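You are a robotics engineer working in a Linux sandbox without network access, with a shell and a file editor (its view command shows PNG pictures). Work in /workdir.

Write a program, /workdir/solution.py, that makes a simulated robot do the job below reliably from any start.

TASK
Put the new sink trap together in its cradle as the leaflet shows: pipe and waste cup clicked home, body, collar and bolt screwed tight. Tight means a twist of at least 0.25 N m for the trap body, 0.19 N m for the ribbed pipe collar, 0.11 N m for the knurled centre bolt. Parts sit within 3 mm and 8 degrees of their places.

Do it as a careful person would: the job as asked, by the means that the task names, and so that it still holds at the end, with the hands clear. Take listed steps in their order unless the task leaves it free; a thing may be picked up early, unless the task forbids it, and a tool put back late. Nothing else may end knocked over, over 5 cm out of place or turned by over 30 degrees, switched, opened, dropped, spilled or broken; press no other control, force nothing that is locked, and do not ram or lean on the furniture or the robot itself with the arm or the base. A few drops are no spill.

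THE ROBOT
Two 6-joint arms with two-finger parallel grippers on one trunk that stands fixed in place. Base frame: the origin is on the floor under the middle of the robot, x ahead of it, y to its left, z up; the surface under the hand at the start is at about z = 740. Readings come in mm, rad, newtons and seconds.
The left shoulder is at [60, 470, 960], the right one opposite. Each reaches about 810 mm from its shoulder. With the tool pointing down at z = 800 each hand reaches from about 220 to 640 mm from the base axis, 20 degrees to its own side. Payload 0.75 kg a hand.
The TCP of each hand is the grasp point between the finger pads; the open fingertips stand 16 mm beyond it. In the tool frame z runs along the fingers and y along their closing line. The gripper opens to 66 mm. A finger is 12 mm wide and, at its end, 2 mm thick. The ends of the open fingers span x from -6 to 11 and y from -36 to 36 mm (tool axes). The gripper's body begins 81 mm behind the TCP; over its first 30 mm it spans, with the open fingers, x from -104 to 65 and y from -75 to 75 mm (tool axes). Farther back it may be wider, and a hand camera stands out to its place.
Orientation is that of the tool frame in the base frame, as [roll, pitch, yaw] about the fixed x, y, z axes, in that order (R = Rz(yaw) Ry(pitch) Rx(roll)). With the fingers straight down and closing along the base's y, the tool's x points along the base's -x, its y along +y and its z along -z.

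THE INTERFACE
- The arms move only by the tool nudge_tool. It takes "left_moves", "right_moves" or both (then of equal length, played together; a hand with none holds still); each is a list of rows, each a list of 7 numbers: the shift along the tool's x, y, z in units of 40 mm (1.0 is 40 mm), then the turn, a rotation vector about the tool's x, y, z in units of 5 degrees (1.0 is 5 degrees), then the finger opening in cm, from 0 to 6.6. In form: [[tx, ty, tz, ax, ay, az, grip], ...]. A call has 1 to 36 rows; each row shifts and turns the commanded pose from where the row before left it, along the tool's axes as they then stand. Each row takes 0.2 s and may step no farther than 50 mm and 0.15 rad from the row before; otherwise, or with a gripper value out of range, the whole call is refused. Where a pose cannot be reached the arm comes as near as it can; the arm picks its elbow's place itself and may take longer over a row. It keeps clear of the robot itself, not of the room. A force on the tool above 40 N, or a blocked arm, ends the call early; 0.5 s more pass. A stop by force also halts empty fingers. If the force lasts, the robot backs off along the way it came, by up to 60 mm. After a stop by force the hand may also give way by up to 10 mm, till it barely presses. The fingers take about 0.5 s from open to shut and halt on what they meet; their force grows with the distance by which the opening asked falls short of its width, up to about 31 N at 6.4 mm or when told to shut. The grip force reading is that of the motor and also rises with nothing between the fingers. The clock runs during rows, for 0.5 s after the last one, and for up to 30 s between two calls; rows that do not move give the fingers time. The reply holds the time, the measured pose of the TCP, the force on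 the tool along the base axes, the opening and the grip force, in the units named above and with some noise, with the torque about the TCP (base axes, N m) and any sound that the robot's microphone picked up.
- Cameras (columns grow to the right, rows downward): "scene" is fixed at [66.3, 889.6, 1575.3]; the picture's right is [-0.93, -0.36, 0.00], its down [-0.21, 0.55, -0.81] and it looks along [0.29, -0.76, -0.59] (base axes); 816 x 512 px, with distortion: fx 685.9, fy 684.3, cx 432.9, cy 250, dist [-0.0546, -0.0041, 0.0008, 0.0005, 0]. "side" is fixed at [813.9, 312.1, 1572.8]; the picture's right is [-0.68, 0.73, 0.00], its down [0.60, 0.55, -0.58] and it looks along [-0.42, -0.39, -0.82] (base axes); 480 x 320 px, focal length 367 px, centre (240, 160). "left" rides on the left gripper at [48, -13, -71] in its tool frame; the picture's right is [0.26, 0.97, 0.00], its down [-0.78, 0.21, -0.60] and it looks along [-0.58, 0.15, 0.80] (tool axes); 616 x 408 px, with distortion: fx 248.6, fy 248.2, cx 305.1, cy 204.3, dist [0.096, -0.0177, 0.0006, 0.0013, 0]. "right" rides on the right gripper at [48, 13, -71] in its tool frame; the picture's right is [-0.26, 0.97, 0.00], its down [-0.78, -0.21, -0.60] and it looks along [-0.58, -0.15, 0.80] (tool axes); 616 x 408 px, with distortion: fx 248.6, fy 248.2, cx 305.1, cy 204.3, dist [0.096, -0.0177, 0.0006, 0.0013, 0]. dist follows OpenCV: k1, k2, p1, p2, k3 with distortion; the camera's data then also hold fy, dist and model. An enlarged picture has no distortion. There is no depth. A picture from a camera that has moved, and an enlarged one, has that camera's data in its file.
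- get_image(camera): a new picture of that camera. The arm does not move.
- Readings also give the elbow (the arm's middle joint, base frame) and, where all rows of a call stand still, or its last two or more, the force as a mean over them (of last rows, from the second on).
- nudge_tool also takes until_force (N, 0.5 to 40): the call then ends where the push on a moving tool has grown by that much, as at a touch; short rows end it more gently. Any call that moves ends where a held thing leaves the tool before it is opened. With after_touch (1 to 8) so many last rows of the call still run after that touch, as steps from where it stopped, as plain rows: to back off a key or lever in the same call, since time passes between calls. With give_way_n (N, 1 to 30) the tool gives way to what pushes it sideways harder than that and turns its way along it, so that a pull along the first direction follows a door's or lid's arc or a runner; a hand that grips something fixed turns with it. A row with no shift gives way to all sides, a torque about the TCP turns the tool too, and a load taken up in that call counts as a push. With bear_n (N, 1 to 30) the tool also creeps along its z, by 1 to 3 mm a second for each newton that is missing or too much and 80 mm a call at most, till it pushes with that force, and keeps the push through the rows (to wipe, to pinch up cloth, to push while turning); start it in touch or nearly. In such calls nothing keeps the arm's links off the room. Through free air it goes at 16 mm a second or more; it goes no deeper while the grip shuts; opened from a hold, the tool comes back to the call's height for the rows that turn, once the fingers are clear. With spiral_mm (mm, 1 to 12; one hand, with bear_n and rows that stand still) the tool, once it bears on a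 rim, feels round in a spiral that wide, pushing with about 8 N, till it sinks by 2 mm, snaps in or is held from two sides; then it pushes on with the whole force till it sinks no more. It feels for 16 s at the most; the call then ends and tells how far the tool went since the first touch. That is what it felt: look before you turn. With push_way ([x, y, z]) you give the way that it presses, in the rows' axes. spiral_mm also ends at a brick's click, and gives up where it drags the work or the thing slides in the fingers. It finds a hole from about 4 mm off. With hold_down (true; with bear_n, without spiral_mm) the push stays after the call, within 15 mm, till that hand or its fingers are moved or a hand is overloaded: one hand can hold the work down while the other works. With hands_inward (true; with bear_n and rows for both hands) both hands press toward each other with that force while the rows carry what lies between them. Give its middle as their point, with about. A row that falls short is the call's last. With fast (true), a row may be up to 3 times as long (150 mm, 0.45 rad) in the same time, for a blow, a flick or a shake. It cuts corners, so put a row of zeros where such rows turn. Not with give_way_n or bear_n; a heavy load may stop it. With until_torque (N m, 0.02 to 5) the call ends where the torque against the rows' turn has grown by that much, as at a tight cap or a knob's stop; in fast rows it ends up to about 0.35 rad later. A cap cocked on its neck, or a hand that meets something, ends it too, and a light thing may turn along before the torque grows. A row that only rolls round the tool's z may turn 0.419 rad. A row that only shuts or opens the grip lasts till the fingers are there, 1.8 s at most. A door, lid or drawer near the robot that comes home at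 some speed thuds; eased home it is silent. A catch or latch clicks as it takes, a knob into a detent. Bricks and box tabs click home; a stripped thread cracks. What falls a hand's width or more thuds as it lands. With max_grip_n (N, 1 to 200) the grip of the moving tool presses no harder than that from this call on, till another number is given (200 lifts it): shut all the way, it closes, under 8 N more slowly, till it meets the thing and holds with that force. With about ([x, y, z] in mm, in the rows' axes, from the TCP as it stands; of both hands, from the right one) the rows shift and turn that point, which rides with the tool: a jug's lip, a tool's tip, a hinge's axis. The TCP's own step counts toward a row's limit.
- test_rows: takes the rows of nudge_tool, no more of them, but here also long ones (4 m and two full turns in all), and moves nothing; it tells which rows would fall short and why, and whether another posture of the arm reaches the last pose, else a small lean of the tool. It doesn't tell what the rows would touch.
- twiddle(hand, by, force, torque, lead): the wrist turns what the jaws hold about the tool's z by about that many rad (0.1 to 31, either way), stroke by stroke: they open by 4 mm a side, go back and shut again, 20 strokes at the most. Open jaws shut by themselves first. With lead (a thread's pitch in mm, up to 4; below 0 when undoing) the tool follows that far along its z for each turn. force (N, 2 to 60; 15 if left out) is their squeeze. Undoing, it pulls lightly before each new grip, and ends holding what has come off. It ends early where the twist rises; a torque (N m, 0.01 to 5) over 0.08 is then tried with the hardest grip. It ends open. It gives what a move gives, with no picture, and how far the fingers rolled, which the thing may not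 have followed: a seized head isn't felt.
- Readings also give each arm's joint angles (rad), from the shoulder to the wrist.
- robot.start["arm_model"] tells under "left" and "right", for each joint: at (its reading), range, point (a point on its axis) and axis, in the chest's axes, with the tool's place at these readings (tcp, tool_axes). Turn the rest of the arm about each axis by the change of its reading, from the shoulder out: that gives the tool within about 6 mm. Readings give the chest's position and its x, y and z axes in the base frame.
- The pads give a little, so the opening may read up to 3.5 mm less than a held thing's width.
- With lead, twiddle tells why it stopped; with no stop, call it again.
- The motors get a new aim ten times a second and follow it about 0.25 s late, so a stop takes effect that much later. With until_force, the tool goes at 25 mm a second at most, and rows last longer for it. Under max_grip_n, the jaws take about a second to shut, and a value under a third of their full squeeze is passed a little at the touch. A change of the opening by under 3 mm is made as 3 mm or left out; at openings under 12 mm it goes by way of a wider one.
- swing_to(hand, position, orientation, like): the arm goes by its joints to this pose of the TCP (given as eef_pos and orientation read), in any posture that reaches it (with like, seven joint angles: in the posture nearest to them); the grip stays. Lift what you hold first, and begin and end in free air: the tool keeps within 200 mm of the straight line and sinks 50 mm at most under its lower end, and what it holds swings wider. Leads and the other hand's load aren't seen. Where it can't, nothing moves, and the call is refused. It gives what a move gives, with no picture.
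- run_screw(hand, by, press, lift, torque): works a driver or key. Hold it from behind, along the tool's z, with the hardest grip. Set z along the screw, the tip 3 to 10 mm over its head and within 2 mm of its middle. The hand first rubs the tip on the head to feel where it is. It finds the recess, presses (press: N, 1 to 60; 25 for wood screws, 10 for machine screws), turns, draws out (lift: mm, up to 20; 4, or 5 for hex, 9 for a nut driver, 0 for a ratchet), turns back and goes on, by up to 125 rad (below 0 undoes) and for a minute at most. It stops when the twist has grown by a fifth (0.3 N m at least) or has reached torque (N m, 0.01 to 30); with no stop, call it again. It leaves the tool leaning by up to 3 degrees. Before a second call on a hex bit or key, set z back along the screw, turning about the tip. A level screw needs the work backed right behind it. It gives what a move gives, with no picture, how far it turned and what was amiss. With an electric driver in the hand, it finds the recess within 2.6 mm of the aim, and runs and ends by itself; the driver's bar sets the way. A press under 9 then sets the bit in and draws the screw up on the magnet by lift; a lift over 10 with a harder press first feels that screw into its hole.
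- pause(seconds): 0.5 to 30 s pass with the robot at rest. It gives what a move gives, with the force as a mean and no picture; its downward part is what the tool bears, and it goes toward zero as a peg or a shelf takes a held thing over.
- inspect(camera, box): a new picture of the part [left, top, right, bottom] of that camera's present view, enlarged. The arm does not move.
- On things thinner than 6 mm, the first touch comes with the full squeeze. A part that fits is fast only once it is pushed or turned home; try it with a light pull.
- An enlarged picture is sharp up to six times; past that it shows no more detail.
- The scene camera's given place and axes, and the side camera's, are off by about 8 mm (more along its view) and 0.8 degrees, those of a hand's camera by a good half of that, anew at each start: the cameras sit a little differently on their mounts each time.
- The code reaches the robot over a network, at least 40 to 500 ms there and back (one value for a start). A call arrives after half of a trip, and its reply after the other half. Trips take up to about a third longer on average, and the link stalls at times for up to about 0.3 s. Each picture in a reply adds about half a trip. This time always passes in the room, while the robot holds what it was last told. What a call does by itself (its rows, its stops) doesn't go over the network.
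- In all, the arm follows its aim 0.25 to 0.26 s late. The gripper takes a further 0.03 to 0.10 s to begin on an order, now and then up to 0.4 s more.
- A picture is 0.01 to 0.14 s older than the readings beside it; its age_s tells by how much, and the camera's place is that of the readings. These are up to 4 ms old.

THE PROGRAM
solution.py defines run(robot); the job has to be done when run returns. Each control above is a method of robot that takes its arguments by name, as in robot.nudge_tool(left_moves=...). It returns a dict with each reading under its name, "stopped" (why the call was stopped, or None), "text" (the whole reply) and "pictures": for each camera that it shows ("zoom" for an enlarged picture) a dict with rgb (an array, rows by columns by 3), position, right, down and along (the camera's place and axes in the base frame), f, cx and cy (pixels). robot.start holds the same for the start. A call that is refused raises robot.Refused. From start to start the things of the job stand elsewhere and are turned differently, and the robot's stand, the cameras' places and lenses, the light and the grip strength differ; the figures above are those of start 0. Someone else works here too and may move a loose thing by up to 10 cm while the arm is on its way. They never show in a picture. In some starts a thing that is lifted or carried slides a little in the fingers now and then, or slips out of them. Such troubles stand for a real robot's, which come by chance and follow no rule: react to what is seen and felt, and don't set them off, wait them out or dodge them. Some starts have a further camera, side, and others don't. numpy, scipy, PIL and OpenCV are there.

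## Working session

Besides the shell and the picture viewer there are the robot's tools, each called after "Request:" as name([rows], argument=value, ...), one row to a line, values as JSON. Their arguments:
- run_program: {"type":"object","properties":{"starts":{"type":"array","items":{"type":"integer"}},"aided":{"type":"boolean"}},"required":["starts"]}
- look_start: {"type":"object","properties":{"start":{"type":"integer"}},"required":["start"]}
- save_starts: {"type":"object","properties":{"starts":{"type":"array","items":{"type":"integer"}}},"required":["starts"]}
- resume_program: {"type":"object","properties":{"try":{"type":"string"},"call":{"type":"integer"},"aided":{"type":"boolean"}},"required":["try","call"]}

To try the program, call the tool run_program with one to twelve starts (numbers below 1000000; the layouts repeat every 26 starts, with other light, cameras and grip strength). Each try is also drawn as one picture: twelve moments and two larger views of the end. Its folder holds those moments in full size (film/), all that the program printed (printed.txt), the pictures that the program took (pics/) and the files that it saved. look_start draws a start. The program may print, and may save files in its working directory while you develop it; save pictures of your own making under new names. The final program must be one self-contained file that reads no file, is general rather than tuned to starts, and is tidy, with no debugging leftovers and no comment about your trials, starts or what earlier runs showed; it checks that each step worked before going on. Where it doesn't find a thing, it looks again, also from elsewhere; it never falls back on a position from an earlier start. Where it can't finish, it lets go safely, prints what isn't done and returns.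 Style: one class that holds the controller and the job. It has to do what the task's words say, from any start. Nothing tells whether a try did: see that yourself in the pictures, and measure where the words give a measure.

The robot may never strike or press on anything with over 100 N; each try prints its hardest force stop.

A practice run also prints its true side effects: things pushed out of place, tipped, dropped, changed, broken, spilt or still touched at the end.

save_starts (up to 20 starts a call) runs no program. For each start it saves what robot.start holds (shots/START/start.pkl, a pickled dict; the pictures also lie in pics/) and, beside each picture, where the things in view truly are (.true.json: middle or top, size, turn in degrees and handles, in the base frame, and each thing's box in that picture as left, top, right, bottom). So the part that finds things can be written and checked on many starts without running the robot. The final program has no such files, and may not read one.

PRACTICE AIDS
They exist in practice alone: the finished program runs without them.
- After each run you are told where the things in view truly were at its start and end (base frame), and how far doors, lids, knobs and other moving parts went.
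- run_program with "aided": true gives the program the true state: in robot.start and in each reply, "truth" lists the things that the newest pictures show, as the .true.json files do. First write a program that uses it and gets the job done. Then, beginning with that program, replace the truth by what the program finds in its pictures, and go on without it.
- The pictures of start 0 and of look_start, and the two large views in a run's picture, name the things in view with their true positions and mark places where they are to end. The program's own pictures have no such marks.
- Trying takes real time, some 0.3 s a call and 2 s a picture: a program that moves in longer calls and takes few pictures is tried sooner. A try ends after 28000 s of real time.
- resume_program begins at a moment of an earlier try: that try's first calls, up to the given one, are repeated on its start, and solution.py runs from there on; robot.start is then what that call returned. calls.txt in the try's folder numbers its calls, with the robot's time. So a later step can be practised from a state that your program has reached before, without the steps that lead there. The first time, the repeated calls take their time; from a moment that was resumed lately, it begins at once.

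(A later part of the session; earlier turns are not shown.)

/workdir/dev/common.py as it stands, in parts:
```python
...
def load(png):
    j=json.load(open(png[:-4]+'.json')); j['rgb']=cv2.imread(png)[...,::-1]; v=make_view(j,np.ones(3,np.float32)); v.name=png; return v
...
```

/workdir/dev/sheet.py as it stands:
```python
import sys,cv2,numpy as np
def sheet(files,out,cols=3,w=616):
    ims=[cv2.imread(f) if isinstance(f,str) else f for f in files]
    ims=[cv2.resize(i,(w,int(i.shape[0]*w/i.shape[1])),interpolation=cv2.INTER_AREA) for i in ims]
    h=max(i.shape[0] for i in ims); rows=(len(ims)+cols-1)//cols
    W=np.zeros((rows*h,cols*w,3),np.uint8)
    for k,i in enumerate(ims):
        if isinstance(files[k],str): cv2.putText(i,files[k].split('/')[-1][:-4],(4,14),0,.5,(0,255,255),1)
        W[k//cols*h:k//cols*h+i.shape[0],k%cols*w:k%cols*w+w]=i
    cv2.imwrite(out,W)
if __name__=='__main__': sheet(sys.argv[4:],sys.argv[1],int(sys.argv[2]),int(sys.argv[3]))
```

```bash
cd /workdir; cat src/c_fit*; cat dev/common.py; ls dev
```

```text
# ---------------------------------------------------------------- fitting solids to pictures

def edge_maps(view, step):
    """The picture at a coarser step, and its edge strength across each of eight directions."""
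    key = ('maps', step)
    if key not in view.cache:
        size = np.maximum(view.size // step, 4).astype(int)
        image = smoothed(view, max(0.5, 0.5 * step))
        rgb = cv2.warpAffine(image, np.array([[1 / step, 0, 0], [0, 1 / step, 0]]), tuple(size))
        tone = np.sqrt(rgb + 8)
        dx, dy = (cv2.Sobel(tone, cv2.CV_32F, *order) / 4 for order in ((1, 0), (0, 1)))
        slopes = np.array([norm(dx * np.cos(a) + dy * np.sin(a)) for a in np.arange(8) * np.pi / 8], np.float32)
        maps = np.maximum(slopes - 0.8 * np.roll(slopes, 4, 0), 0) ** 2
        maps = 0.6 * maps / (maps + 0.6 ** 2) + 0.4 * maps / (maps + 3.0 ** 2)
        maps[:, [0, -1]] = maps[:, :, [0, -1]] = 0.15
        view.cache[key] = rgb, maps
    return view.cache[key]


def match(view, edges, pixels, step):
    """The mean edge strength for each of many placings (first axis) of the edge points."""
    rgb, maps = edge_maps(view, step)
    height, width = maps.shape[1:]

    def index(at):
        at = np.rint(at / step).astype(np.int32)
        return np.clip(at[..., 1], 0, height - 1) * width + np.clip(at[..., 0], 0, width - 1)

    direction = np.rint(np.arctan2(edges.across[:, 1], edges.across[:, 0]) / (np.pi / 8)).astype(int) % 8
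    strength = maps.ravel()[direction * height * width + index(pixels)]
    for colour in set(edges.colours):
        key = ('like', step, colour)
        if key not in view.cache:
            view.cache[key] = (0.15 + 0.85 * likeness(rgb, colour)).ravel()
        chosen = edges.colours == colour
        inside = pixels[:, chosen] - 1.3 * step * edges.across[chosen] * edges.contour[chosen, None]
        strength[:, chosen] *= view.cache[key][index(inside)]
    return strength.mean(1)


def moved(at, change, about):
    return shifted(turned(at, change[3:], about), change[:3])


def freedom(shift, tilt, spin=0.0, axes=np.eye(3)):
    """Columns of one standard deviation each: shifts in mm and turns in degrees along the given axes."""
    result = np.zeros((6, 6))
    result[:3, :3] = axes * shift
    result[3:, 3:] = axes * (np.r_[np.ones(2) * tilt, spin] * DEG)
    return result


def search(solids, at, view, loose, about, others, count=3):
    """The few most promising changes of pose within the freedom, by random trials that close in on the best."""
    size = pixel_size(view, about)
    edges = outline(placed(solids, at), view, 4, others)
    if len(edges.points) < 12:
        return []
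    flow = motion(view, edges, about) @ loose
    spread, mix = np.linalg.svd((flow * edges.across[..., None]).sum(1) / np.sqrt(len(flow)), full_matrices=False)[1:]
    if spread[0] < max(0.7, 0.25 / size):
        return []
    loose, flow = loose @ mix.T, (flow @ mix.T).reshape(-1, 6).astype(np.float32)
    random = np.random.default_rng(0)
    fine = 2 ** max(0, round(np.log2(0.6 / size)))
    coarse = int(np.clip(2 ** round(np.log2(max(spread[0] / 5, 1))), fine, max(fine, 2 ** int(np.log2(2.6 / size + 1)))))

    def rate(trials, step):
        pixels = edges.pixels.astype(np.float32) + (trials.astype(np.float32) @ flow.T).reshape(len(trials), -1, 2)
        return match(view, edges, pixels, step) - 0.004 * (trials ** 2).sum(1)

    number = int(np.clip(np.prod(np.maximum(3 * spread / coarse, 1)), 200, 5000))
    trials = random.normal(size=(number, 6)) * np.where(spread > 0.4 * spread[0], 1.3, 0.9)
    trials[0] = 0
    for step, keep in ((coarse, 30), (coarse, 16), (max(fine, coarse // 2), 8), (fine, 6)):
        trials, best = trials[np.argsort(-rate(trials, step))], []
        while len(trials) and len(best) < min(keep, number // 40):
            best.append(trials[0])
            trials = trials[norm((trials - trials[0]) * spread) > step]
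        jitter = random.normal(size=(len(best), 40, 6)) * np.minimum(0.7 * step / np.maximum(spread, 1e-6), 0.6)
        jitter[:, 0] = 0
        tried = np.array(best)[:, None] + jitter
        scores = rate(tried.reshape(-1, 6), step).reshape(len(best), -1)
        trials = np.take_along_axis(tried, np.argsort(-scores, 1)[:, :3, None], 1).reshape(-1, 6)
    return [loose @ trial for trial in best[:count]]


def refine(solids, at, views, loose, about, others, start, widths):
    """Least squares on the nearest edges, within narrowing widths (mm)."""
    state = np.linalg.lstsq(loose, start, rcond=1e-6)[0]
    result = Record(pose=at, change=np.zeros(6), score=0.0, count=0, seen=0.0, spread=loose @ loose.T, strain=0.0)
    for width in widths:
        now = moved(at, loose @ state, about)
        pivot = about + (loose @ state)[:3]
        batches, whole = [], 0
        for view in views:
            size = pixel_size(view, pivot)
            edges = outline(placed(solids, now), view, 2.5, others)
            whole += edges.whole
            if len(edges.points):
                step = max(0.8, 0.55 * width / size)
                strength, slope = edge_strength(view, edges, step, 6)
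                left, middle, right = slope[:, :-2], slope[:, 1:-1], slope[:, 2:]
                peak = (middle >= left) & (middle > right)
                where = np.arange(-5, 6) + np.where(peak, (left - right) / np.minimum(2 * (left - 2 * middle + right), -1e-6), 0)
                weight = peak * strength[:, 1:-1]
                batches.append(((motion(view, edges, pivot) * edges.across[..., None]).sum(1) @ loose / step,
                                where, weight, weight * np.sqrt(middle / (slope.max(1, keepdims=True) + 1e-6))))
        if sum(len(batch[0]) for batch in batches) < 12:
            return result
        slopes, where, strength, weight = (np.concatenate(column) for column in zip(*batches))
        rows, change = np.arange(len(where)), np.zeros(6)
        for sigma in (2.2, 1.6, 1.2, 0.9, 0.9):
            miss = where - (slopes @ change)[:, None]
            votes = weight * np.exp(-0.5 * (miss / sigma) ** 2)
            pick = votes.argmax(1)
            trust = np.maximum(votes[rows, pick] - 0.08, 0) * 0.27
            normal = slopes.T @ (slopes * trust[:, None]) + np.eye(6)
            change = np.linalg.solve(normal, slopes.T @ (trust * where[rows, pick]) - state)
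        state = state + change
        support = (strength * np.exp(-0.5 * (miss / 1.0) ** 2)).max(1)
        result = Record(pose=moved(at, loose @ state, about), change=loose @ state, score=float(support.mean()),
                        count=len(rows), seen=len(rows) / max(whole, 1), strain=float(state @ state),
                        spread=loose @ np.linalg.solve(normal, loose.T))
    return result


def fit(solids, at, views, loose, centre=(0, 0, 0), others=()):
    """The pose near a guess at which the solids' outline best suits the views."""
    about = carry(at, centre)
    starts = [np.zeros(6)] + search(solids, at, views[0], loose, about, others)
    rough = [refine(solids, at, views, loose, about, others, start, (0.9, 0.5)) for start in starts]
    best = max(rough, key=lambda r: r.score - 0.004 * r.strain)
    return refine(solids, at, views, loose, about, others, best.change, (0.5, 0.3, 0.2))


def attitudes(solid, low, high):
    """Poses in which a lathe rests over the origin, tilted toward all sides by between so many degrees."""
    apart = 8 / max(solid.middle[2], 30)
    axes = np.concatenate([spun(Z, np.arange(count) * 2 * np.pi / count) @ spun(Y, tilt)
                           for tilt in np.arange(low * DEG, high * DEG + 1e-6, apart)
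                           for count in [1 + int(2 * np.pi * np.sin(tilt) / apart)]])
    points = outer_points([solid]) - solid.middle
    return pose(-(axes[:, 2, :3] @ points.T).min(1)[:, None] * Z, axes[:, :3, :3]) @ pose(-solid.middle)


def scan(solids, view, poses, reach):
    """For each pose, the level shift within a reach (mm) at which the solids suit a view best: (score, pose, view)."""
    found, steps = [], np.arange(-reach, reach + 1, 2.5)
    grid = np.stack(np.meshgrid(steps, steps, 0), -1).reshape(-1, 3).astype(np.float32)
    for at in poses:
        middle = carry(at, solids[0].middle)
        size = pixel_size(view, middle)
        shifts = grid[in_picture(view, middle + grid, 10 / size)]
        if len(shifts):
            edges = outline(placed(solids, at), view, solids[0].radius / 6 / max(size, 0.6), border=-np.inf)
            flow = motion(view, edges, middle)[..., :3].reshape(-1, 3).astype(np.float32)
            pixels = edges.pixels.astype(np.float32) + (shifts @ flow.T).reshape(len(shifts), -1, 2)
            scores = match(view, edges, pixels, int(np.clip(round(2.2 / size), 1, 8)))
            found.append((scores.max(), shifted(at, shifts[scores.argmax()]), view))
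    return found


def teal_board(views):
    """The pose at which the board covers the most teal in the views."""
    cell, corner = 5.0, np.array([-100, -900])
    xs, ys = np.meshgrid(np.arange(240), np.arange(360))
    places = np.stack([corner[0] + cell * xs, corner[1] + cell * ys, BOARD_Z + 0 * xs], -1)
    votes = np.zeros(xs.shape, np.float32)
    for view in views:
        rgb = sample(view.rgb, project(view, places))
        votes += in_picture(view, places) * (2 * likeness(rgb, TEAL) - likeness(rgb, WHITE) - 0.1)
    best = []
    reach = np.stack([*np.meshgrid(*[np.arange(-90, 91) * cell] * 2), np.zeros((181, 181))], -1)
    for angle in np.arange(-30, 31, 2) * DEG:
        local = carry(spun(Z, -angle), reach)
        covered = ((local >= BOARD_LOW) & (local <= BOARD_HIGH)).all(-1).astype(np.float32)
        sums = cv2.filter2D(votes, -1, covered, borderType=cv2.BORDER_CONSTANT)
        best.append((sums.max(), angle, sums.argmax()))
    _, angle, index = max(best)
    return pose(places.reshape(-1, 3)[index], turn(angle * Z))
import sys,json,glob,pickle,os,time
import numpy as np, cv2
sys.path.insert(0,'/workdir/dev')
from sheet import sheet
def load_src(g):
    text=''.join(open(f).read() for f in sorted(glob.glob('/workdir/src/*.py')))
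    path='/tmp/all_src_%d.py'%os.getuid()
    if not os.path.exists(path) or open(path).read()!=text: open(path,'w').write(text)
    exec(compile(text,path,'exec'),g)
load_src(globals())
np.set_printoptions(precision=2,suppress=True,linewidth=160)
def load(png):
    j=json.load(open(png[:-4]+'.json')); j['rgb']=cv2.imread(png)[...,::-1]; v=make_view(j,np.ones(3,np.float32)); v.name=png; return v
def truth(s):
    d={}
    for f in glob.glob(f'/workdir/shots/{s}/pics/*.true.json'):
        for t in json.load(open(f))['things']: d[t['name']]=t
    return d
def draw(v,groups,others=(),scale=1,text='',spacing=4):
    im=cv2.resize(v.rgb[...,::-1].clip(0,255).astype(np.uint8),None,fx=scale,fy=scale,interpolation=cv2.INTER_CUBIC)
    cols=[(255,0,255),(0,255,0),(0,160,255),(255,255,0),(0,0,255),(255,100,0),(0,255,255)]
    for k,s in enumerate(groups):
        e=outline(s,v,spacing,others)
        for p in e.pixels: cv2.circle(im,tuple(int(x*16) for x in (p+.5)*scale-.5),14,cols[k%7],-1,cv2.LINE_AA,4)
    if text: cv2.putText(im,text,(4,16),0,.5,(0,255,255),1)
    return im
CAMN={h:pose([48,-12.8*s,-71],Rotation.from_matrix(np.array([[.256*s,.967,0],[-.776,.205*s,-.597],[-.577,.153*s,.802]]).T).as_matrix()) for h,s in(('left',1),('right',-1))}
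__pycache__
bundle.py
common.py
kin.py
kin_1.pkl
kin_10.pkl
kin_15.pkl
kin_5.pkl
lab.py
last.sh
plot.py
shapes0.py
sheet.py
state_body0.pkl
state_body1.pkl
state_body2.pkl
state_body3.pkl
state_body4.pkl
state_collar0.pkl
state_collar1.pkl
state_collar2.pkl
state_cup0.pkl
state_cup1.pkl
state_cup2.pkl
state_flange0.pkl
state_flange1.pkl
state_gasket0.pkl
state_gasket1.pkl
state_pipe0.pkl
state_pipe1.pkl
state_pipe2.pkl
state_seal0.pkl
state_seal1.pkl
state_seal2.pkl
state_seal3.pkl
state_seal4.pkl
state_washer0.pkl
state_washer1.pkl
state_washer2.pkl
t.py
t_finger.py
t_k.py
t_kin0.py
t_kin1.py
t_kin2.py
t_kin3.py
t_kin4.py
t_parts.py
t_plan.py
t_rec.py
t_scan.py
```

```bash
cd /workdir; for s in 1 2 10; do echo "== $s"; sed -n '/===== washer/,$p' runs/050_start$s/log.txt; done; echo == 7; sed -n '/===== seal/,$p' runs/050_start7/log.txt
```

```text
== 1
 252   388 ===== washer
 252   388 plan washer (False,) {} left 2.8 t25
 254   394   see washer left 0.73 n168 st0.2 at [  9.6 159.5   9.2] tilt [-0.2 -0. ]  #112
 256   396   see washer left 0.73 n166 st0.5 at [  9.6 159.5   9.2] tilt [-0.3 -0. ]  #113
 262   402   settle False 5 [-0.9  0.3 -2.9] 0.2deg
 262   402 SETBACK the fingers did not get round the washer
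== 2
 249   437 ===== washer
 249   437 plan washer (False,) {} left 3.0 t35
 251   447   see washer left 0.74 n166 st0.6 at [  9.9 159.8   9.2] tilt [-0.4 -0.1]  #105
 253   450   see washer left 0.82 n164 st2.1 at [  9.9 159.8   9.2] tilt [-0.3 -0.1]  #106
 257   455   settle True 3 [-1.  -0.3 -0.6] 0.4deg
 258   456   shut left washer gap 37.6 gf 3 F [-1.6, 1.6, -0.5] Tz -0.01 tcp [  6.8 158.9  20.3]
 260   458   see washer left 0.48 n139 st2.0 at [ 11.2 158.6  40.9] tilt [-0.3  3. ]  #107
 263   469   see trap left 0.60 n348 st0.3 at [-0.2 -0.4  0.1] tilt [-0.2  0.2] yaw 0.1 #108
 263   469   see washer left 0.69 n139 st0.4 at [ -1.6   1.5 186.9] tilt [-0.5 -0.1]  #109
 264   469   see trap right 0.67 n360 st0.2 at [-0.1 -0.4  0.1] tilt [-0.2  0.2] yaw 0.1 #110
 264   469   see washer right 0.86 n67 st6.9 at [ -3.    2.4 187.5] tilt [-0.2 -0.1]  #111
 266   472   see trap right 0.64 n298 st0.4 at [ 0.1 -0.4  0.1] tilt [-0.2  0.1] yaw 0.1 #112
 266   472   see washer right 0.86 n76 st0.6 at [ -1.2  -0.1 176.8] tilt [0.2 0.2]  #113
 278   485   lower gate 6.0: 0.8/13.7 0.4/10.6 1.0/9.1 1.3/8.9 0.5/10.4 0.7/10.1 0.3/7.4 0.3/5.4 0.4/4.4 0.8/3.7 0.2/3.6 1.5/2.2 -> 1.2/1.9 F [2.7, -3.5, 2.0]
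 279   485   see trap right 0.59 n289 st1.1 at [ 0.3 -0.4  0.1] tilt [-0.1  0.1] yaw 0.1 #114
 279   485   see washer right 0.80 n67 st11.8 at [  0.2  -0.2 167.3] tilt [-1.5  2. ]  #115
 281   487   ! stopped in row 1 (left hand): the held thing left the tool; the commanded pose is now the measured one
 281   487 SETBACK the hand was held up
== 10
 247   366 ===== washer
 247   366 plan washer (False,) {} left 2.6 t15
 249   372   see washer left 0.73 n170 st0.8 at [ 11.1 159.5   9.3] tilt [-0.4 -0.2]  #103
 251   374   see washer left 0.69 n168 st0.8 at [ 11.1 159.5   9.3] tilt [-0.3 -0. ]  #104
 253   376   settle True 1 [-0.5  0.4 -0. ] 0.4deg
 254   378   ! stopped in row 1 (left hand): the held thing left the tool; the commanded pose is now the measured one
 254   378   shut left washer gap 37.2 gf 0 F [-2.0, 1.5, 1.4] Tz 0.00 tcp [ 12.9 160.1  21.9]
 256   379   see washer left 0.58 n145 st16.3 at [ 14.5 160.8  30.5] tilt [-2.1  1.3]  #105
 259   388   see trap left 0.73 n454 st4.0 at [-0.8 -0.8  0. ] tilt [-0.1 -0.3] yaw 0.6 #106
 259   388   see washer left 0.73 n141 st0.4 at [  0.7  -0.8 194.3] tilt [-0.4 -0.8]  #107
 260   388   see trap right 0.72 n341 st0.9 at [-0.8 -0.7  0. ] tilt [-0.1 -0.2] yaw 0.7 #108
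 260   388   MISS washer right 0.38 n73 st32.2 at [  0.7  -0.7 194.3] tilt [-0.4 -0.8]  #109
 262   391   see trap right 0.74 n360 st3.1 at [-0.8 -0.8  0. ] tilt [-0.2 -0.2] yaw 0.8 #110
 262   391   MISS washer right 0.64 n74 st40.2 at [ -1.   -0.2 176.8] tilt [-0.4 -0.3]  #111
 270   399   lower gate 6.0: 1.2/13.8 0.4/13.5 0.2/8.6 1.2/8.4 1.2/8.8 0.7/8.7 0.8/4.2 0.6/2.7 -> 0.4/0.1 F [-3.6, 2.8, -0.4]
 271   399   see trap right 0.66 n349 st2.7 at [-0.7 -0.7  0. ] tilt [-0.2 -0.2] yaw 0.8 #112
 271   399   MISS washer right 0.01 n63 st0.0 at [ -1.7  -1.3 163.1] tilt [-0.1  0. ]  #113
 273   402   see trap left 0.60 n545 st1.8 at [-0.7 -0.8  0. ] tilt [-0.2 -0.2] yaw 0.9 #114
 273   402   MISS washer left 0.34 n161 st12.3 at [ -3.2  -2.2 186.1] tilt [0.2 0.4]  #115
 274   402   see trap right 0.73 n412 st1.7 at [-0.8 -0.8  0.1] tilt [-0.2 -0.1] yaw 0.9 #116
 274   402   MISS washer right 0.01 n77 st0.0 at [ -3.2  -2.2 186.1] tilt [0.2 0.4]  #117
 274   402 SETBACK the washer has left the hand
== 7
  28    48 ===== seal
  28    48 plan seal (False,) {} right 2.5 t15
  30    71   see seal right 0.82 n232 st0.5 at [-125.2  140.2    8.1] tilt [-0. -0.]  #39
  32    74   see seal right 0.82 n193 st0.4 at [-125.2  140.1    8.1] tilt [-0.  0.]  #40
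  33    76   settle True 0 [-0.4 -0.4 -0.1] 0.4deg
  34    78   shut right seal gap 3.5 gf 29 F [-0.3, -0.5, 3.0] Tz 0.02 tcp [-153.   143.    24.7]
  36    80   see seal right 0.83 n126 st6.3 at [-126.4  143.9   36.9] tilt [-2.6 -0.3]  #41
  40    98   see trap right 0.77 n303 st0.1 at [-0.3 -0.4  0.1] tilt [-0.  0.] yaw -0.3 #42
  40    98   see seal right 0.88 n130 st3.9 at [-0.4  0.7 81.2] tilt [ 2.7 -0.9]  #43
  41    98   see trap left 0.67 n316 st1.5 at [-0.3 -0.3  0.1] tilt [-0.1  0. ] yaw -0.3 #44
  41    98   see seal left 0.91 n161 st2.6 at [-0.7  0.6 81.6] tilt [ 2.7 -0.6]  #45
  43   101   see trap left 0.70 n249 st0.7 at [-0.3 -0.   0. ] tilt [-0.1  0.1] yaw -0.3 #46
  43   101   see seal left 0.87 n161 st2.3 at [ 0.2 -0.1 62.2] tilt [-0.1 -0. ]  #47
  46   105   lower gate 0.0: 0.6/5.1 0.5/2.9 1.1/0.7 -> 0.4/0.4 F [-3.5, -4.2, 0.1]
  46   105   open right seal at [ 0.  -0.1 57.6] gap 2.7 gf 28 F [-3.5, -4.2, 0.1] Tz -0.02 tcp [-19.4  18.9  75.2]
  50   110   see trap left 0.69 n288 st0.9 at [-0.2 -0.   0.1] tilt [-0.2  0.1] yaw -0.3 #48
  51   110   see trap right 0.73 n322 st0.8 at [-0.2 -0.3  0.1] tilt [-0.2  0.1] yaw -0.3 #49
  51   110   see seal left 0.87 n133 st0.0 at [ 0.2 -1.1 48.9] tilt [ 6.1 15.5]  #50
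  51   110   see seal right 0.84 n157 st3.1 at [-0.1 -0.2 49.1] tilt [ 6.3 15.5]  #51
  51   110 tamp seal [49.04  0.34  0.3 ]
  54   119   see trap right 0.69 n306 st0.5 at [-0.3 -0.5  0. ] tilt [-0.1  0.1] yaw -0.3 #52
  54   119   see seal right 0.92 n173 st0.7 at [-0.1 -0.2 49.1] tilt [ 6.4 15.6]  #53
  65   133   lower gate 15.0: 0.4/22.6 0.4/18.9 0.3/17.5 0.3/16.8 1.0/13.9 1.2/13.5 0.5/11.4 0.2/9.1 0.4/5.9 0.4/0.6 -> 0.6/-0.1 F [1.2, 0.4, 2.3]
  68   138   see trap left 0.69 n289 st3.3 at [-0.1 -0.2  0. ] tilt [-0.2  0.2] yaw -0.3 #54
  69   138   see trap right 0.64 n324 st0.6 at [ 0.  -0.2  0. ] tilt [-0.1  0.2] yaw -0.3 #55
  69   138   see seal left 0.83 n145 st0.0 at [ 0.2 -0.7 48.7] tilt [ 6.3 16.6]  #56
  69   138   see seal right 0.92 n173 st3.1 at [ 0.2  0.2 48.8] tilt [ 6.5 16.7]  #57
  69   138 join seal [48.79  0.32  0.32]
  69   138 SETBACK the seal is not in its place
```

```bash
cd /workdir; python dev/sheet.py /tmp/s.jpg 3 520 runs/050_start7/dbg_0{47,50,51,53,56,57}.jpg; ls runs/050_start7/film; sed -n '55,70p' runs/050_start7/calls.txt | cut -c1-200
```

```text
00_0s.png
01_13s.png
02_21s.png
03_37s.png
04_71s.png
05_76s.png
06_93s.png
07_98s.png
08_111s.png
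09_125s.png
10_132s.png
11_139s.png
55 121.8 s nudge_tool
56 123.0 s nudge_tool
57 124.1 s nudge_tool
58 125.2 s nudge_tool
59 126.3 s nudge_tool
60 127.4 s nudge_tool
61 128.5 s nudge_tool
62 129.7 s nudge_tool
63 130.8 s nudge_tool
64 131.9 s nudge_tool
65 133.1 s nudge_tool
66 135.3 s nudge_tool
67 137.8 s nudge_tool
68 138.2 s inspect
69 138.9 s inspect
```

View /tmp/s.jpg

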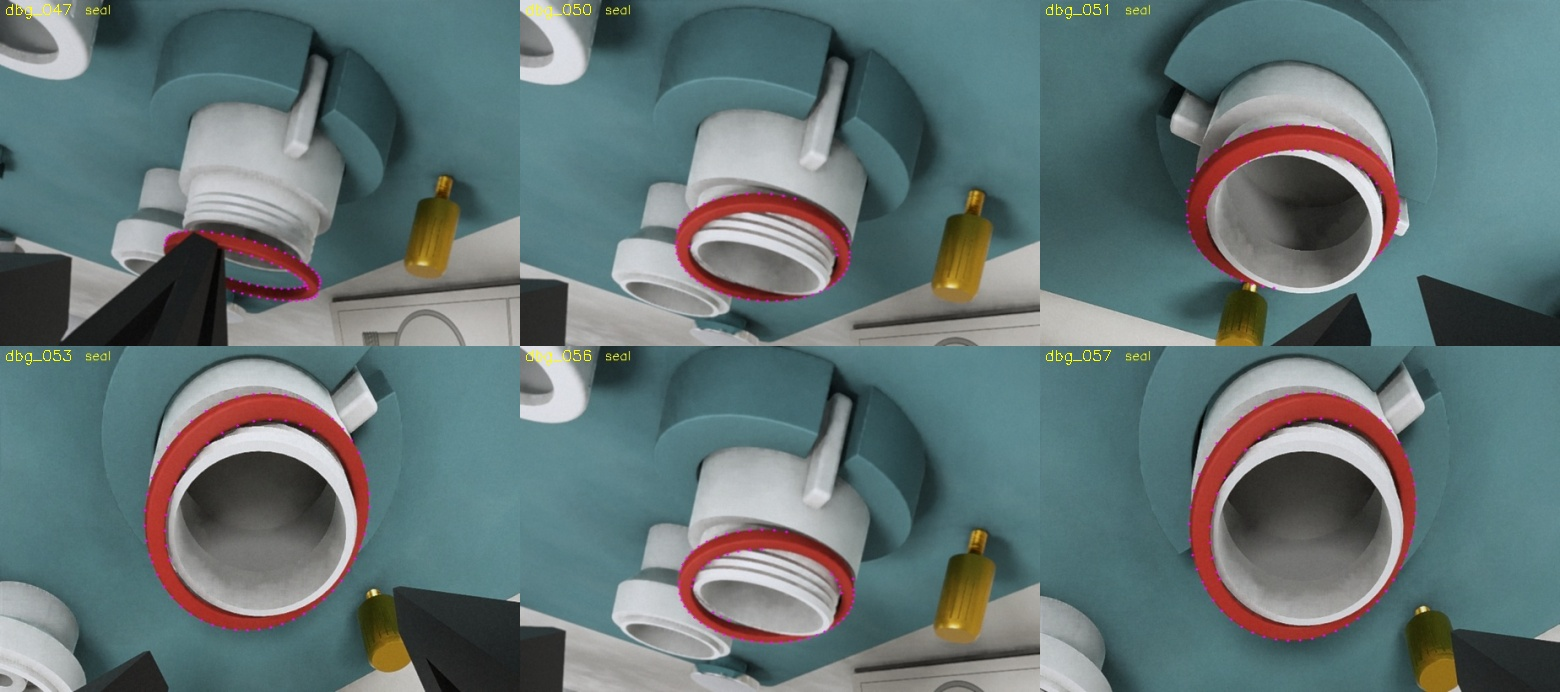

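```bash
cd /workdir; ls runs/050_start7/pics | tail -24; python dev/sheet.py /tmp/s.jpg 2 780 runs/050_start7/film/09*.png runs/050_start7/film/10*.png; python - <<'E'
import json,glob
for f in sorted(glob.glob('/workdir/runs/050_start7/pics/*.json'))[-6:]:
    j=json.load(open(f)); print(f[-24:],{k:j[k] for k in ('position','right','along') if k in j})
E
```

```text
034_zoom.json
034_zoom.png
037_zoom.json
037_zoom.png
039_zoom.json
039_zoom.png
044_zoom.json
044_zoom.png
050_zoom.json
050_zoom.png
052_zoom.json
052_zoom.png
054_zoom.json
054_zoom.png
063_zoom.json
063_zoom.png
064_zoom.json
064_zoom.png
068_zoom.json
068_zoom.png
084_zoom.json
084_zoom.png
085_zoom.json
085_zoom.png
tart7/pics/054_zoom.json {'position': [400.7, 134.0, 870.5], 'right': [0.9251, 0.3319, -0.1846], 'along': [0.3396, -0.9405, 0.0112]}
tart7/pics/063_zoom.json {'position': [401.0, 133.8, 871.4], 'right': [0.9254, 0.3313, -0.1839], 'along': [0.3393, -0.9406, 0.0131]}
tart7/pics/064_zoom.json {'position': [393.2, -124.5, 924.3], 'right': [-0.4945, 0.8657, 0.0773], 'along': [0.6696, 0.4362, -0.601]}
tart7/pics/068_zoom.json {'position': [421.0, -67.7, 913.2], 'right': [0.6076, 0.7881, 0.0984], 'along': [0.6534, -0.4257, -0.6259]}
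tart7/pics/084_zoom.json {'position': [401.3, 134.0, 873.5], 'right': [0.9266, 0.3284, -0.1835], 'along': [0.3366, -0.9415, 0.0147]}
tart7/pics/085_zoom.json {'position': [415.6, -64.6, 935.5], 'right': [0.6111, 0.7865, 0.0896], 'along': [0.6527, -0.4367, -0.6191]}
```

View /tmp/s.jpg

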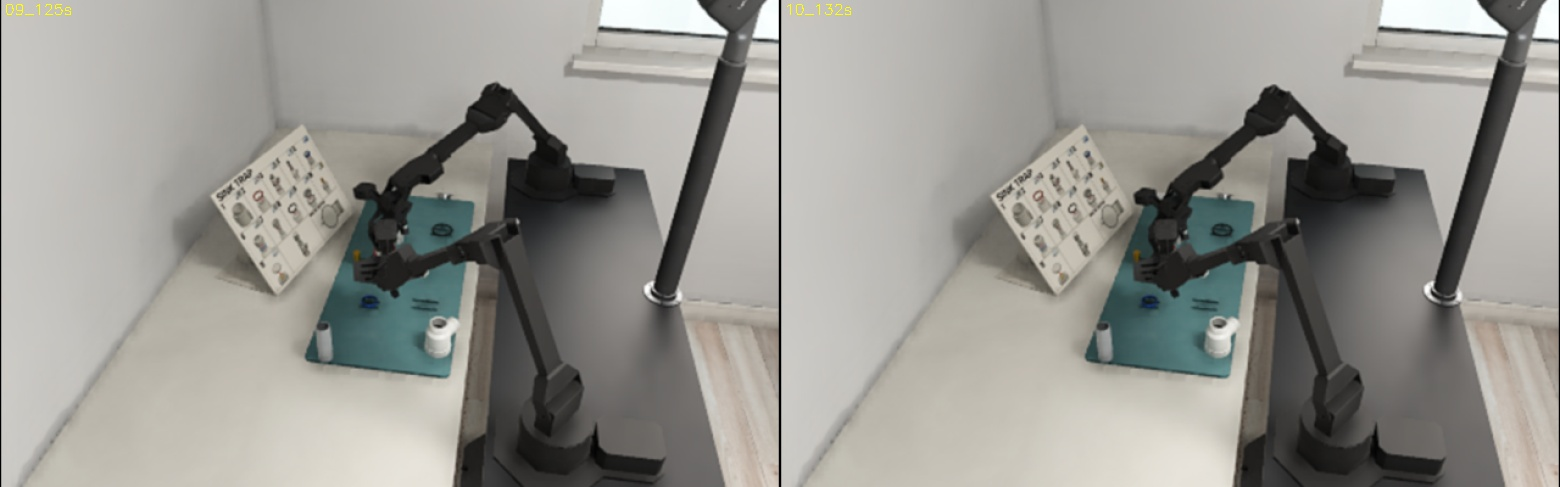

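```bash
cd /workdir; grep -h "shut" runs/050_start*/log.txt | cut -c12-110; grep -h "stroke" runs/050_start1/log.txt | cut -c1-150; python dev/sheet.py /tmp/s.jpg 3 520 runs/050_start2/dbg_1{06,07,09,13,15}.jpg runs/050_start10/dbg_1{05,07,11,13}.jpg
```

```text
  shut left seal gap 2.6 gf 33 F [-2.2, 2.4, 2.3] Tz 0.03 tcp [-118.9  113.1   26.2]
  shut left body gap 39.6 gf 34 F [-0.5, 0.1, 9.2] Tz -0.02 tcp [ -5.1 251.   79.3]
  shut left body gap 39.9 gf 33 F [-2.1, 2.1, 1.0] Tz 0.03 tcp [ -0.3  -0.4 133.5]
  shut left pipe gap 30.7 gf 34 F [-1.5, -0.1, 2.4] Tz 0.00 tcp [ 97.2 173.4  85.2]
  shut left pipe gap 30.7 gf 33 F [1.1, -1.4, -0.4] Tz -0.04 tcp [  0.7  -1.  161.3]
  shut left seal gap 3.9 gf 33 F [-2.1, 1.1, 1.8] Tz -0.01 tcp [-97.1 138.6  24.6]
  shut left body gap 39.9 gf 33 F [-1.9, -0.8, 14.7] Tz 0.00 tcp [-203.8  284.2   78.2]
  shut left body gap 40.2 gf 32 F [0.7, -1.8, 6.0] Tz 0.04 tcp [  0.6  -0.  132. ]
  shut left pipe gap 30.6 gf 33 F [0.1, -0.2, -0.6] Tz 0.01 tcp [ 96.  161.8  84.9]
  shut left pipe gap 30.6 gf 34 F [-3.8, 3.8, -1.1] Tz 0.00 tcp [ -1.5  -2.9 160.3]
  shut left washer gap 37.2 gf 0 F [-2.0, 1.5, 1.4] Tz 0.00 tcp [ 12.9 160.1  21.9]
  shut left seal gap 2.7 gf 33 F [-2.5, 1.2, 1.9] Tz -0.09 tcp [-97.6 136.4  27.2]
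  shut left body gap 39.5 gf 33 F [-1.7, -2.2, 9.6] Tz 0.01 tcp [-149.4  290.6   79.5]
  shut right body gap 39.5 gf 32 F [-5.7, -4.6, 0.3] Tz -0.05 tcp [ -0.4  -0.7 131.6]
  shut left pipe gap 30.4 gf 33 F [2.2, -2.0, 0.7] Tz 0.04 tcp [ 0.9 96.2 85.5]
  shut right pipe gap 30.8 gf 33 F [4.6, 6.3, -0.4] Tz -0.03 tcp [ -0.2  -0.5 160.3]
  shut left washer gap 37.6 gf 3 F [-1.6, 1.6, -0.5] Tz -0.01 tcp [  6.8 158.9  20.3]
  shut right seal gap 3.5 gf 29 F [-0.3, -0.5, 3.0] Tz 0.02 tcp [-153.   143.    24.7]
 112   175   stroke body 97 z 51.8 yaw -177 gap 39.9 [0.08] twist 0.01
 118   187   stroke body 97 z 51.0 yaw 86 gap 39.9 [0.08] twist 0.00
 125   201   stroke body 97 z 50.6 yaw -12 gap 39.9 [0.03] twist -0.04
 131   213   stroke body 97 z 49.8 yaw -109 gap 39.6 [0.09] twist 0.01
 137   226   stroke body 97 z 49.0 yaw 153 gap 39.9 [0.12] twist 0.04
 144   239   stroke body 97 z 48.2 yaw 65 gap 39.9 [0.06] twist -0.02
 150   252   stroke body 97 z 47.4 yaw -33 gap 39.9 [0.1] twist 0.02
 156   265   stroke body 97 z 46.6 yaw -131 gap 39.6 [0.08] twist 0.00
 163   278   stroke body 97 z 45.9 yaw 136 gap 39.9 [0.11] twist 0.03
 169   290   stroke body 97 z 45.1 yaw 39 gap 39.9 [0.07] twist -0.01
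 187   313   stroke body 97 z 44.3 yaw -59 gap 39.6 [0.04, 0.08, 0.1, 0.08, 0.05, 0.03, 0.04, 0.03, 0.04, 0.06, 0.07, 0.07, 0.07] twist 0.00
 200   328   stroke body 97 z 43.9 yaw -92 gap 39.6 [0.07, 0.1, 0.12, 0.24, 0.33, 0.34, 0.4] twist 0.33
```

View /tmp/s.jpg

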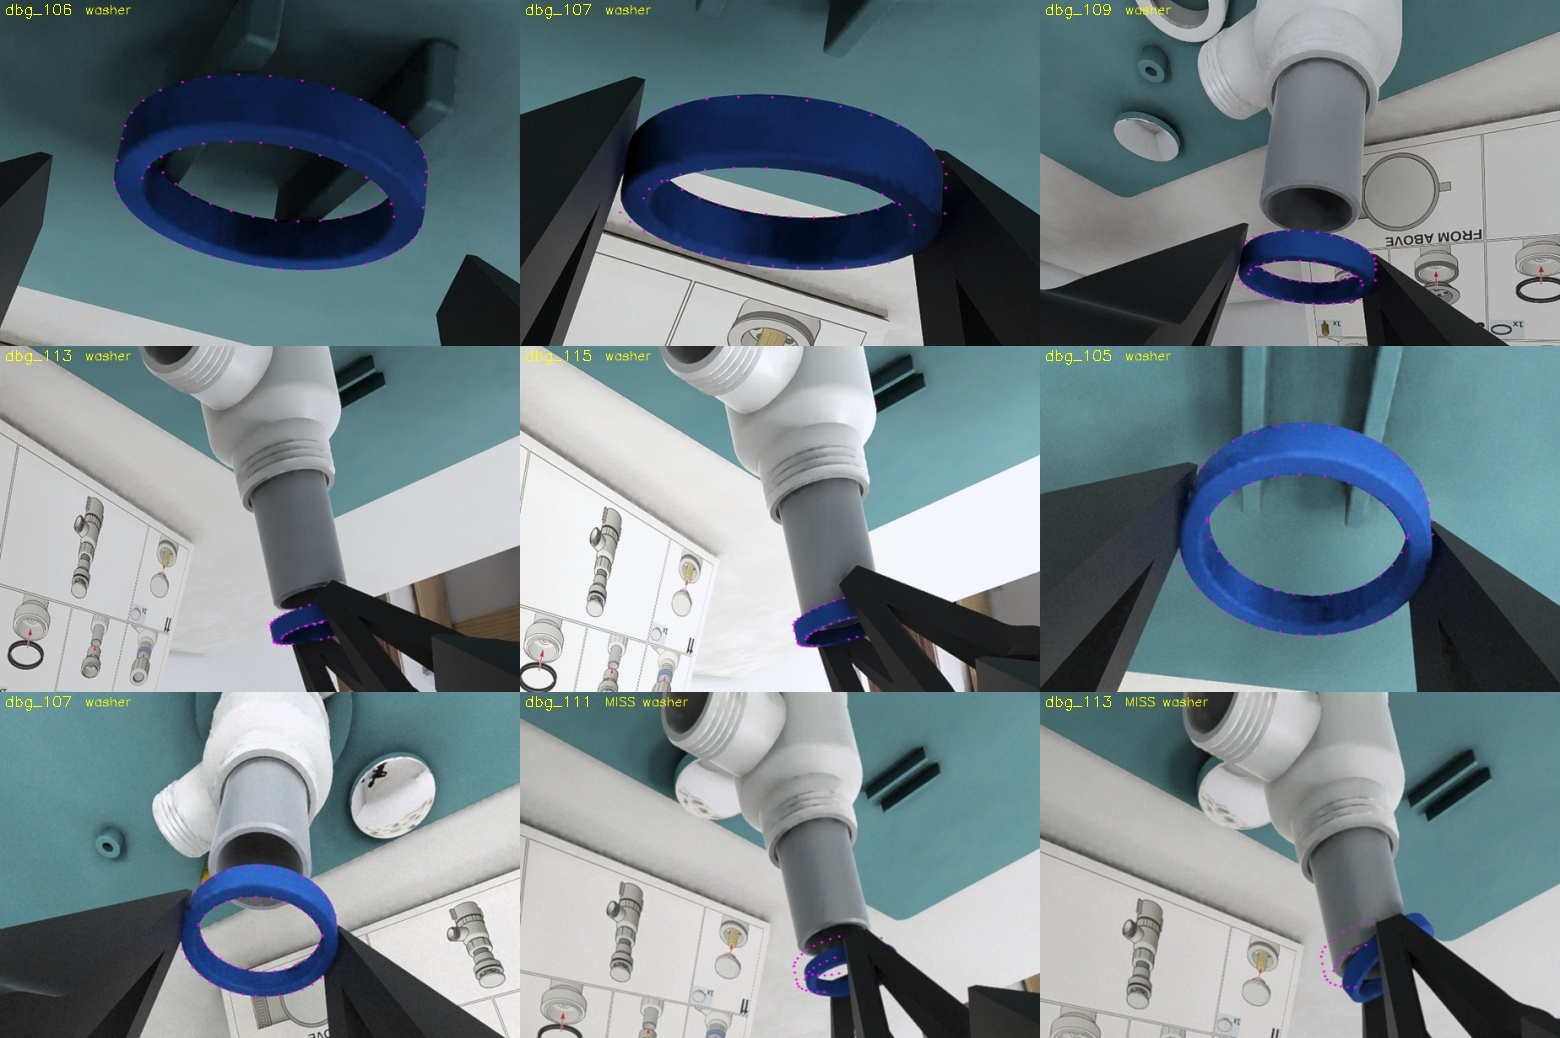

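```bash
cd /workdir; grep -h "lower\|settle\|press" runs/050_start1/log.txt | cut -c1-330; echo; grep -h "lower\|settle\|press" runs/050_start2/log.txt | cut -c1-330;  echo; grep -h "lower\|settle\|press" runs/050_start10/log.txt | cut -c1-330
```

```text
  34    63   settle True 1 [0.1 1.  0.2] 0.2deg
  49    84   lower gate 0.0: 1.6/2.5 1.8/4.8 1.4/2.7 1.8/1.9 0.6/1.2 0.6/1.5 -> 1.1/2.7 F [-4.3, 2.8, 0.0]
  72   113   lower gate 16.4: 1.3/23.6 1.6/21.7 1.7/17.4 1.0/15.7 1.6/14.4 0.9/15.3 1.2/16.3 1.1/15.0 2.3/10.8 0.8/10.5 0.9/6.9 2.0/1.6 0.7/0.9 0.8/0.9 -> 0.9/-0.2 F [3.8, 1.8, 0.8]
  81   128   settle True 0 [-0.1  0.2 -0.7] 0.3deg
  97   154   lower gate 3.0: 1.0/11.4 1.3/7.9 0.3/3.6 0.7/1.0 0.8/1.3 0.6/1.0 -> 1.0/0.3 F [-5.7, 6.8, 0.0]
  98   154   lower gate 99.0:  -> 0.3/0.0 F [-5.7, 6.8, 0.0]
 109   168   settle True 2 [ 0.4  0.1 -0.3] 0.2deg
 212   344   settle True 2 [-0.   0.8 -0.3] 0.7deg
 227   362   lower gate 6.0: 0.7/12.2 0.1/10.8 0.6/8.2 0.3/3.4 0.5/3.4 0.2/2.4 -> 0.3/-1.0 F [0.8, -1.0, 1.8]
 229   364   lower gate 99.0: 0.8/5.7 -> 1.2/0.5 F [2.3, -1.6, 0.3]
 239   375   settle True 1 [ 0.8  0.1 -0.5] 0.3deg
 247   384   press True 14 N gap 30.7 gf 33 F [-2.4, 2.5, 1.0] Tz 0.01 tcp [  0.   -0.5 159.5]
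 262   402   settle False 5 [-0.9  0.3 -2.9] 0.2deg

  35    78   settle True 0 [ 0.6 -0.4  0.8] 0.4deg
  49   102   lower gate 0.0: 0.5/6.9 0.6/3.2 0.9/0.6 0.5/0.4 0.9/0.6 -> 0.2/0.6 F [-3.1, 3.0, 0.4]
  59   120   settle True 0 [ 0.5 -0.2  0.9] 0.2deg
  78   148   lower gate 3.0: 0.8/12.1 0.6/9.0 1.1/6.0 1.2/5.2 1.0/3.8 0.8/2.6 0.4/4.4 1.2/4.1 1.1/1.1 0.9/0.8 -> 1.3/0.2 F [2.5, -3.1, 4.3]
  79   148   lower gate 99.0:  -> 0.4/-0.1 F [2.5, -3.1, 4.3]
  90   170   settle True 2 [-0.5  0.6  0. ] 0.4deg
 208   376   settle True 2 [0.6 0.  0.5] 0.3deg
 221   396   lower gate 6.0: 1.8/12.8 0.9/10.4 1.6/2.6 1.3/2.6 -> 1.1/-1.1 F [2.0, -1.9, 1.4]
 225   400   lower gate 99.0: 0.8/5.9 0.5/3.5 1.2/3.8 -> 1.1/-1.5 F [5.6, -4.7, 0.4]
 236   422   settle True 2 [ 0.4  0.1 -1.1] 0.4deg
 244   432   press True 14 N gap 30.8 gf 33 F [-1.0, -1.2, 1.4] Tz 0.02 tcp [ -0.2  -0.8 158.7]
 257   455   settle True 3 [-1.  -0.3 -0.6] 0.4deg
 278   485   lower gate 6.0: 0.8/13.7 0.4/10.6 1.0/9.1 1.3/8.9 0.5/10.4 0.7/10.1 0.3/7.4 0.3/5.4 0.4/4.4 0.8/3.7 0.2/3.6 1.5/2.2 -> 1.2/1.9 F [2.7, -3.5, 2.0]

  34    63   settle True 1 [-0.6  0.2 -0.9] 0.1deg
  49    83   lower gate 0.0: 1.6/7.5 0.7/1.4 0.5/0.2 0.4/2.1 0.6/0.9 0.2/0.6 -> 0.5/-0.3 F [0.5, -1.5, 0.0]
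  59    98   settle True 0 [ 0.2 -0.2  1.1] 0.1deg
  74   116   lower gate 3.0: 0.7/10.5 0.5/7.0 0.3/5.5 0.3/4.8 0.7/3.6 0.5/2.0 -> 0.2/-0.2 F [4.0, -3.1, 8.3]
  75   116   lower gate 99.0:  -> 0.8/0.0 F [4.0, -3.1, 8.3]
  84   130   settle True 0 [-0.8 -0.1  0.8] 0.4deg
 199   314   settle True 4 [-0.7  0.3 -0.7] 0.6deg
 222   339   lower gate 6.0: 3.2/13.0 3.9/8.3 1.7/10.3 0.9/6.9 0.9/6.6 1.2/8.6 1.3/5.3 1.7/5.6 0.3/7.9 0.6/5.7 0.5/5.2 0.2/4.1 0.1/3.9 0.1/2.5 -> 1.5/-0.2 F [0.8, 0.1, 0.5]
 224   340   lower gate 99.0: 0.9/7.1 -> 0.6/0.5 F [3.0, -1.1, 0.1]
 235   354   settle True 2 [-1.   0.2 -0.5] 0.4deg
 242   362   press True 12 N gap 30.6 gf 33 F [-1.5, 3.6, 2.1] Tz -0.05 tcp [ -1.   -2.2 158.5]
 253   376   settle True 1 [-0.5  0.4 -0. ] 0.4deg
 270   399   lower gate 6.0: 1.2/13.8 0.4/13.5 0.2/8.6 1.2/8.4 1.2/8.8 0.7/8.7 0.8/4.2 0.6/2.7 -> 0.4/0.1 F [-3.6, 2.8, -0.4]
```

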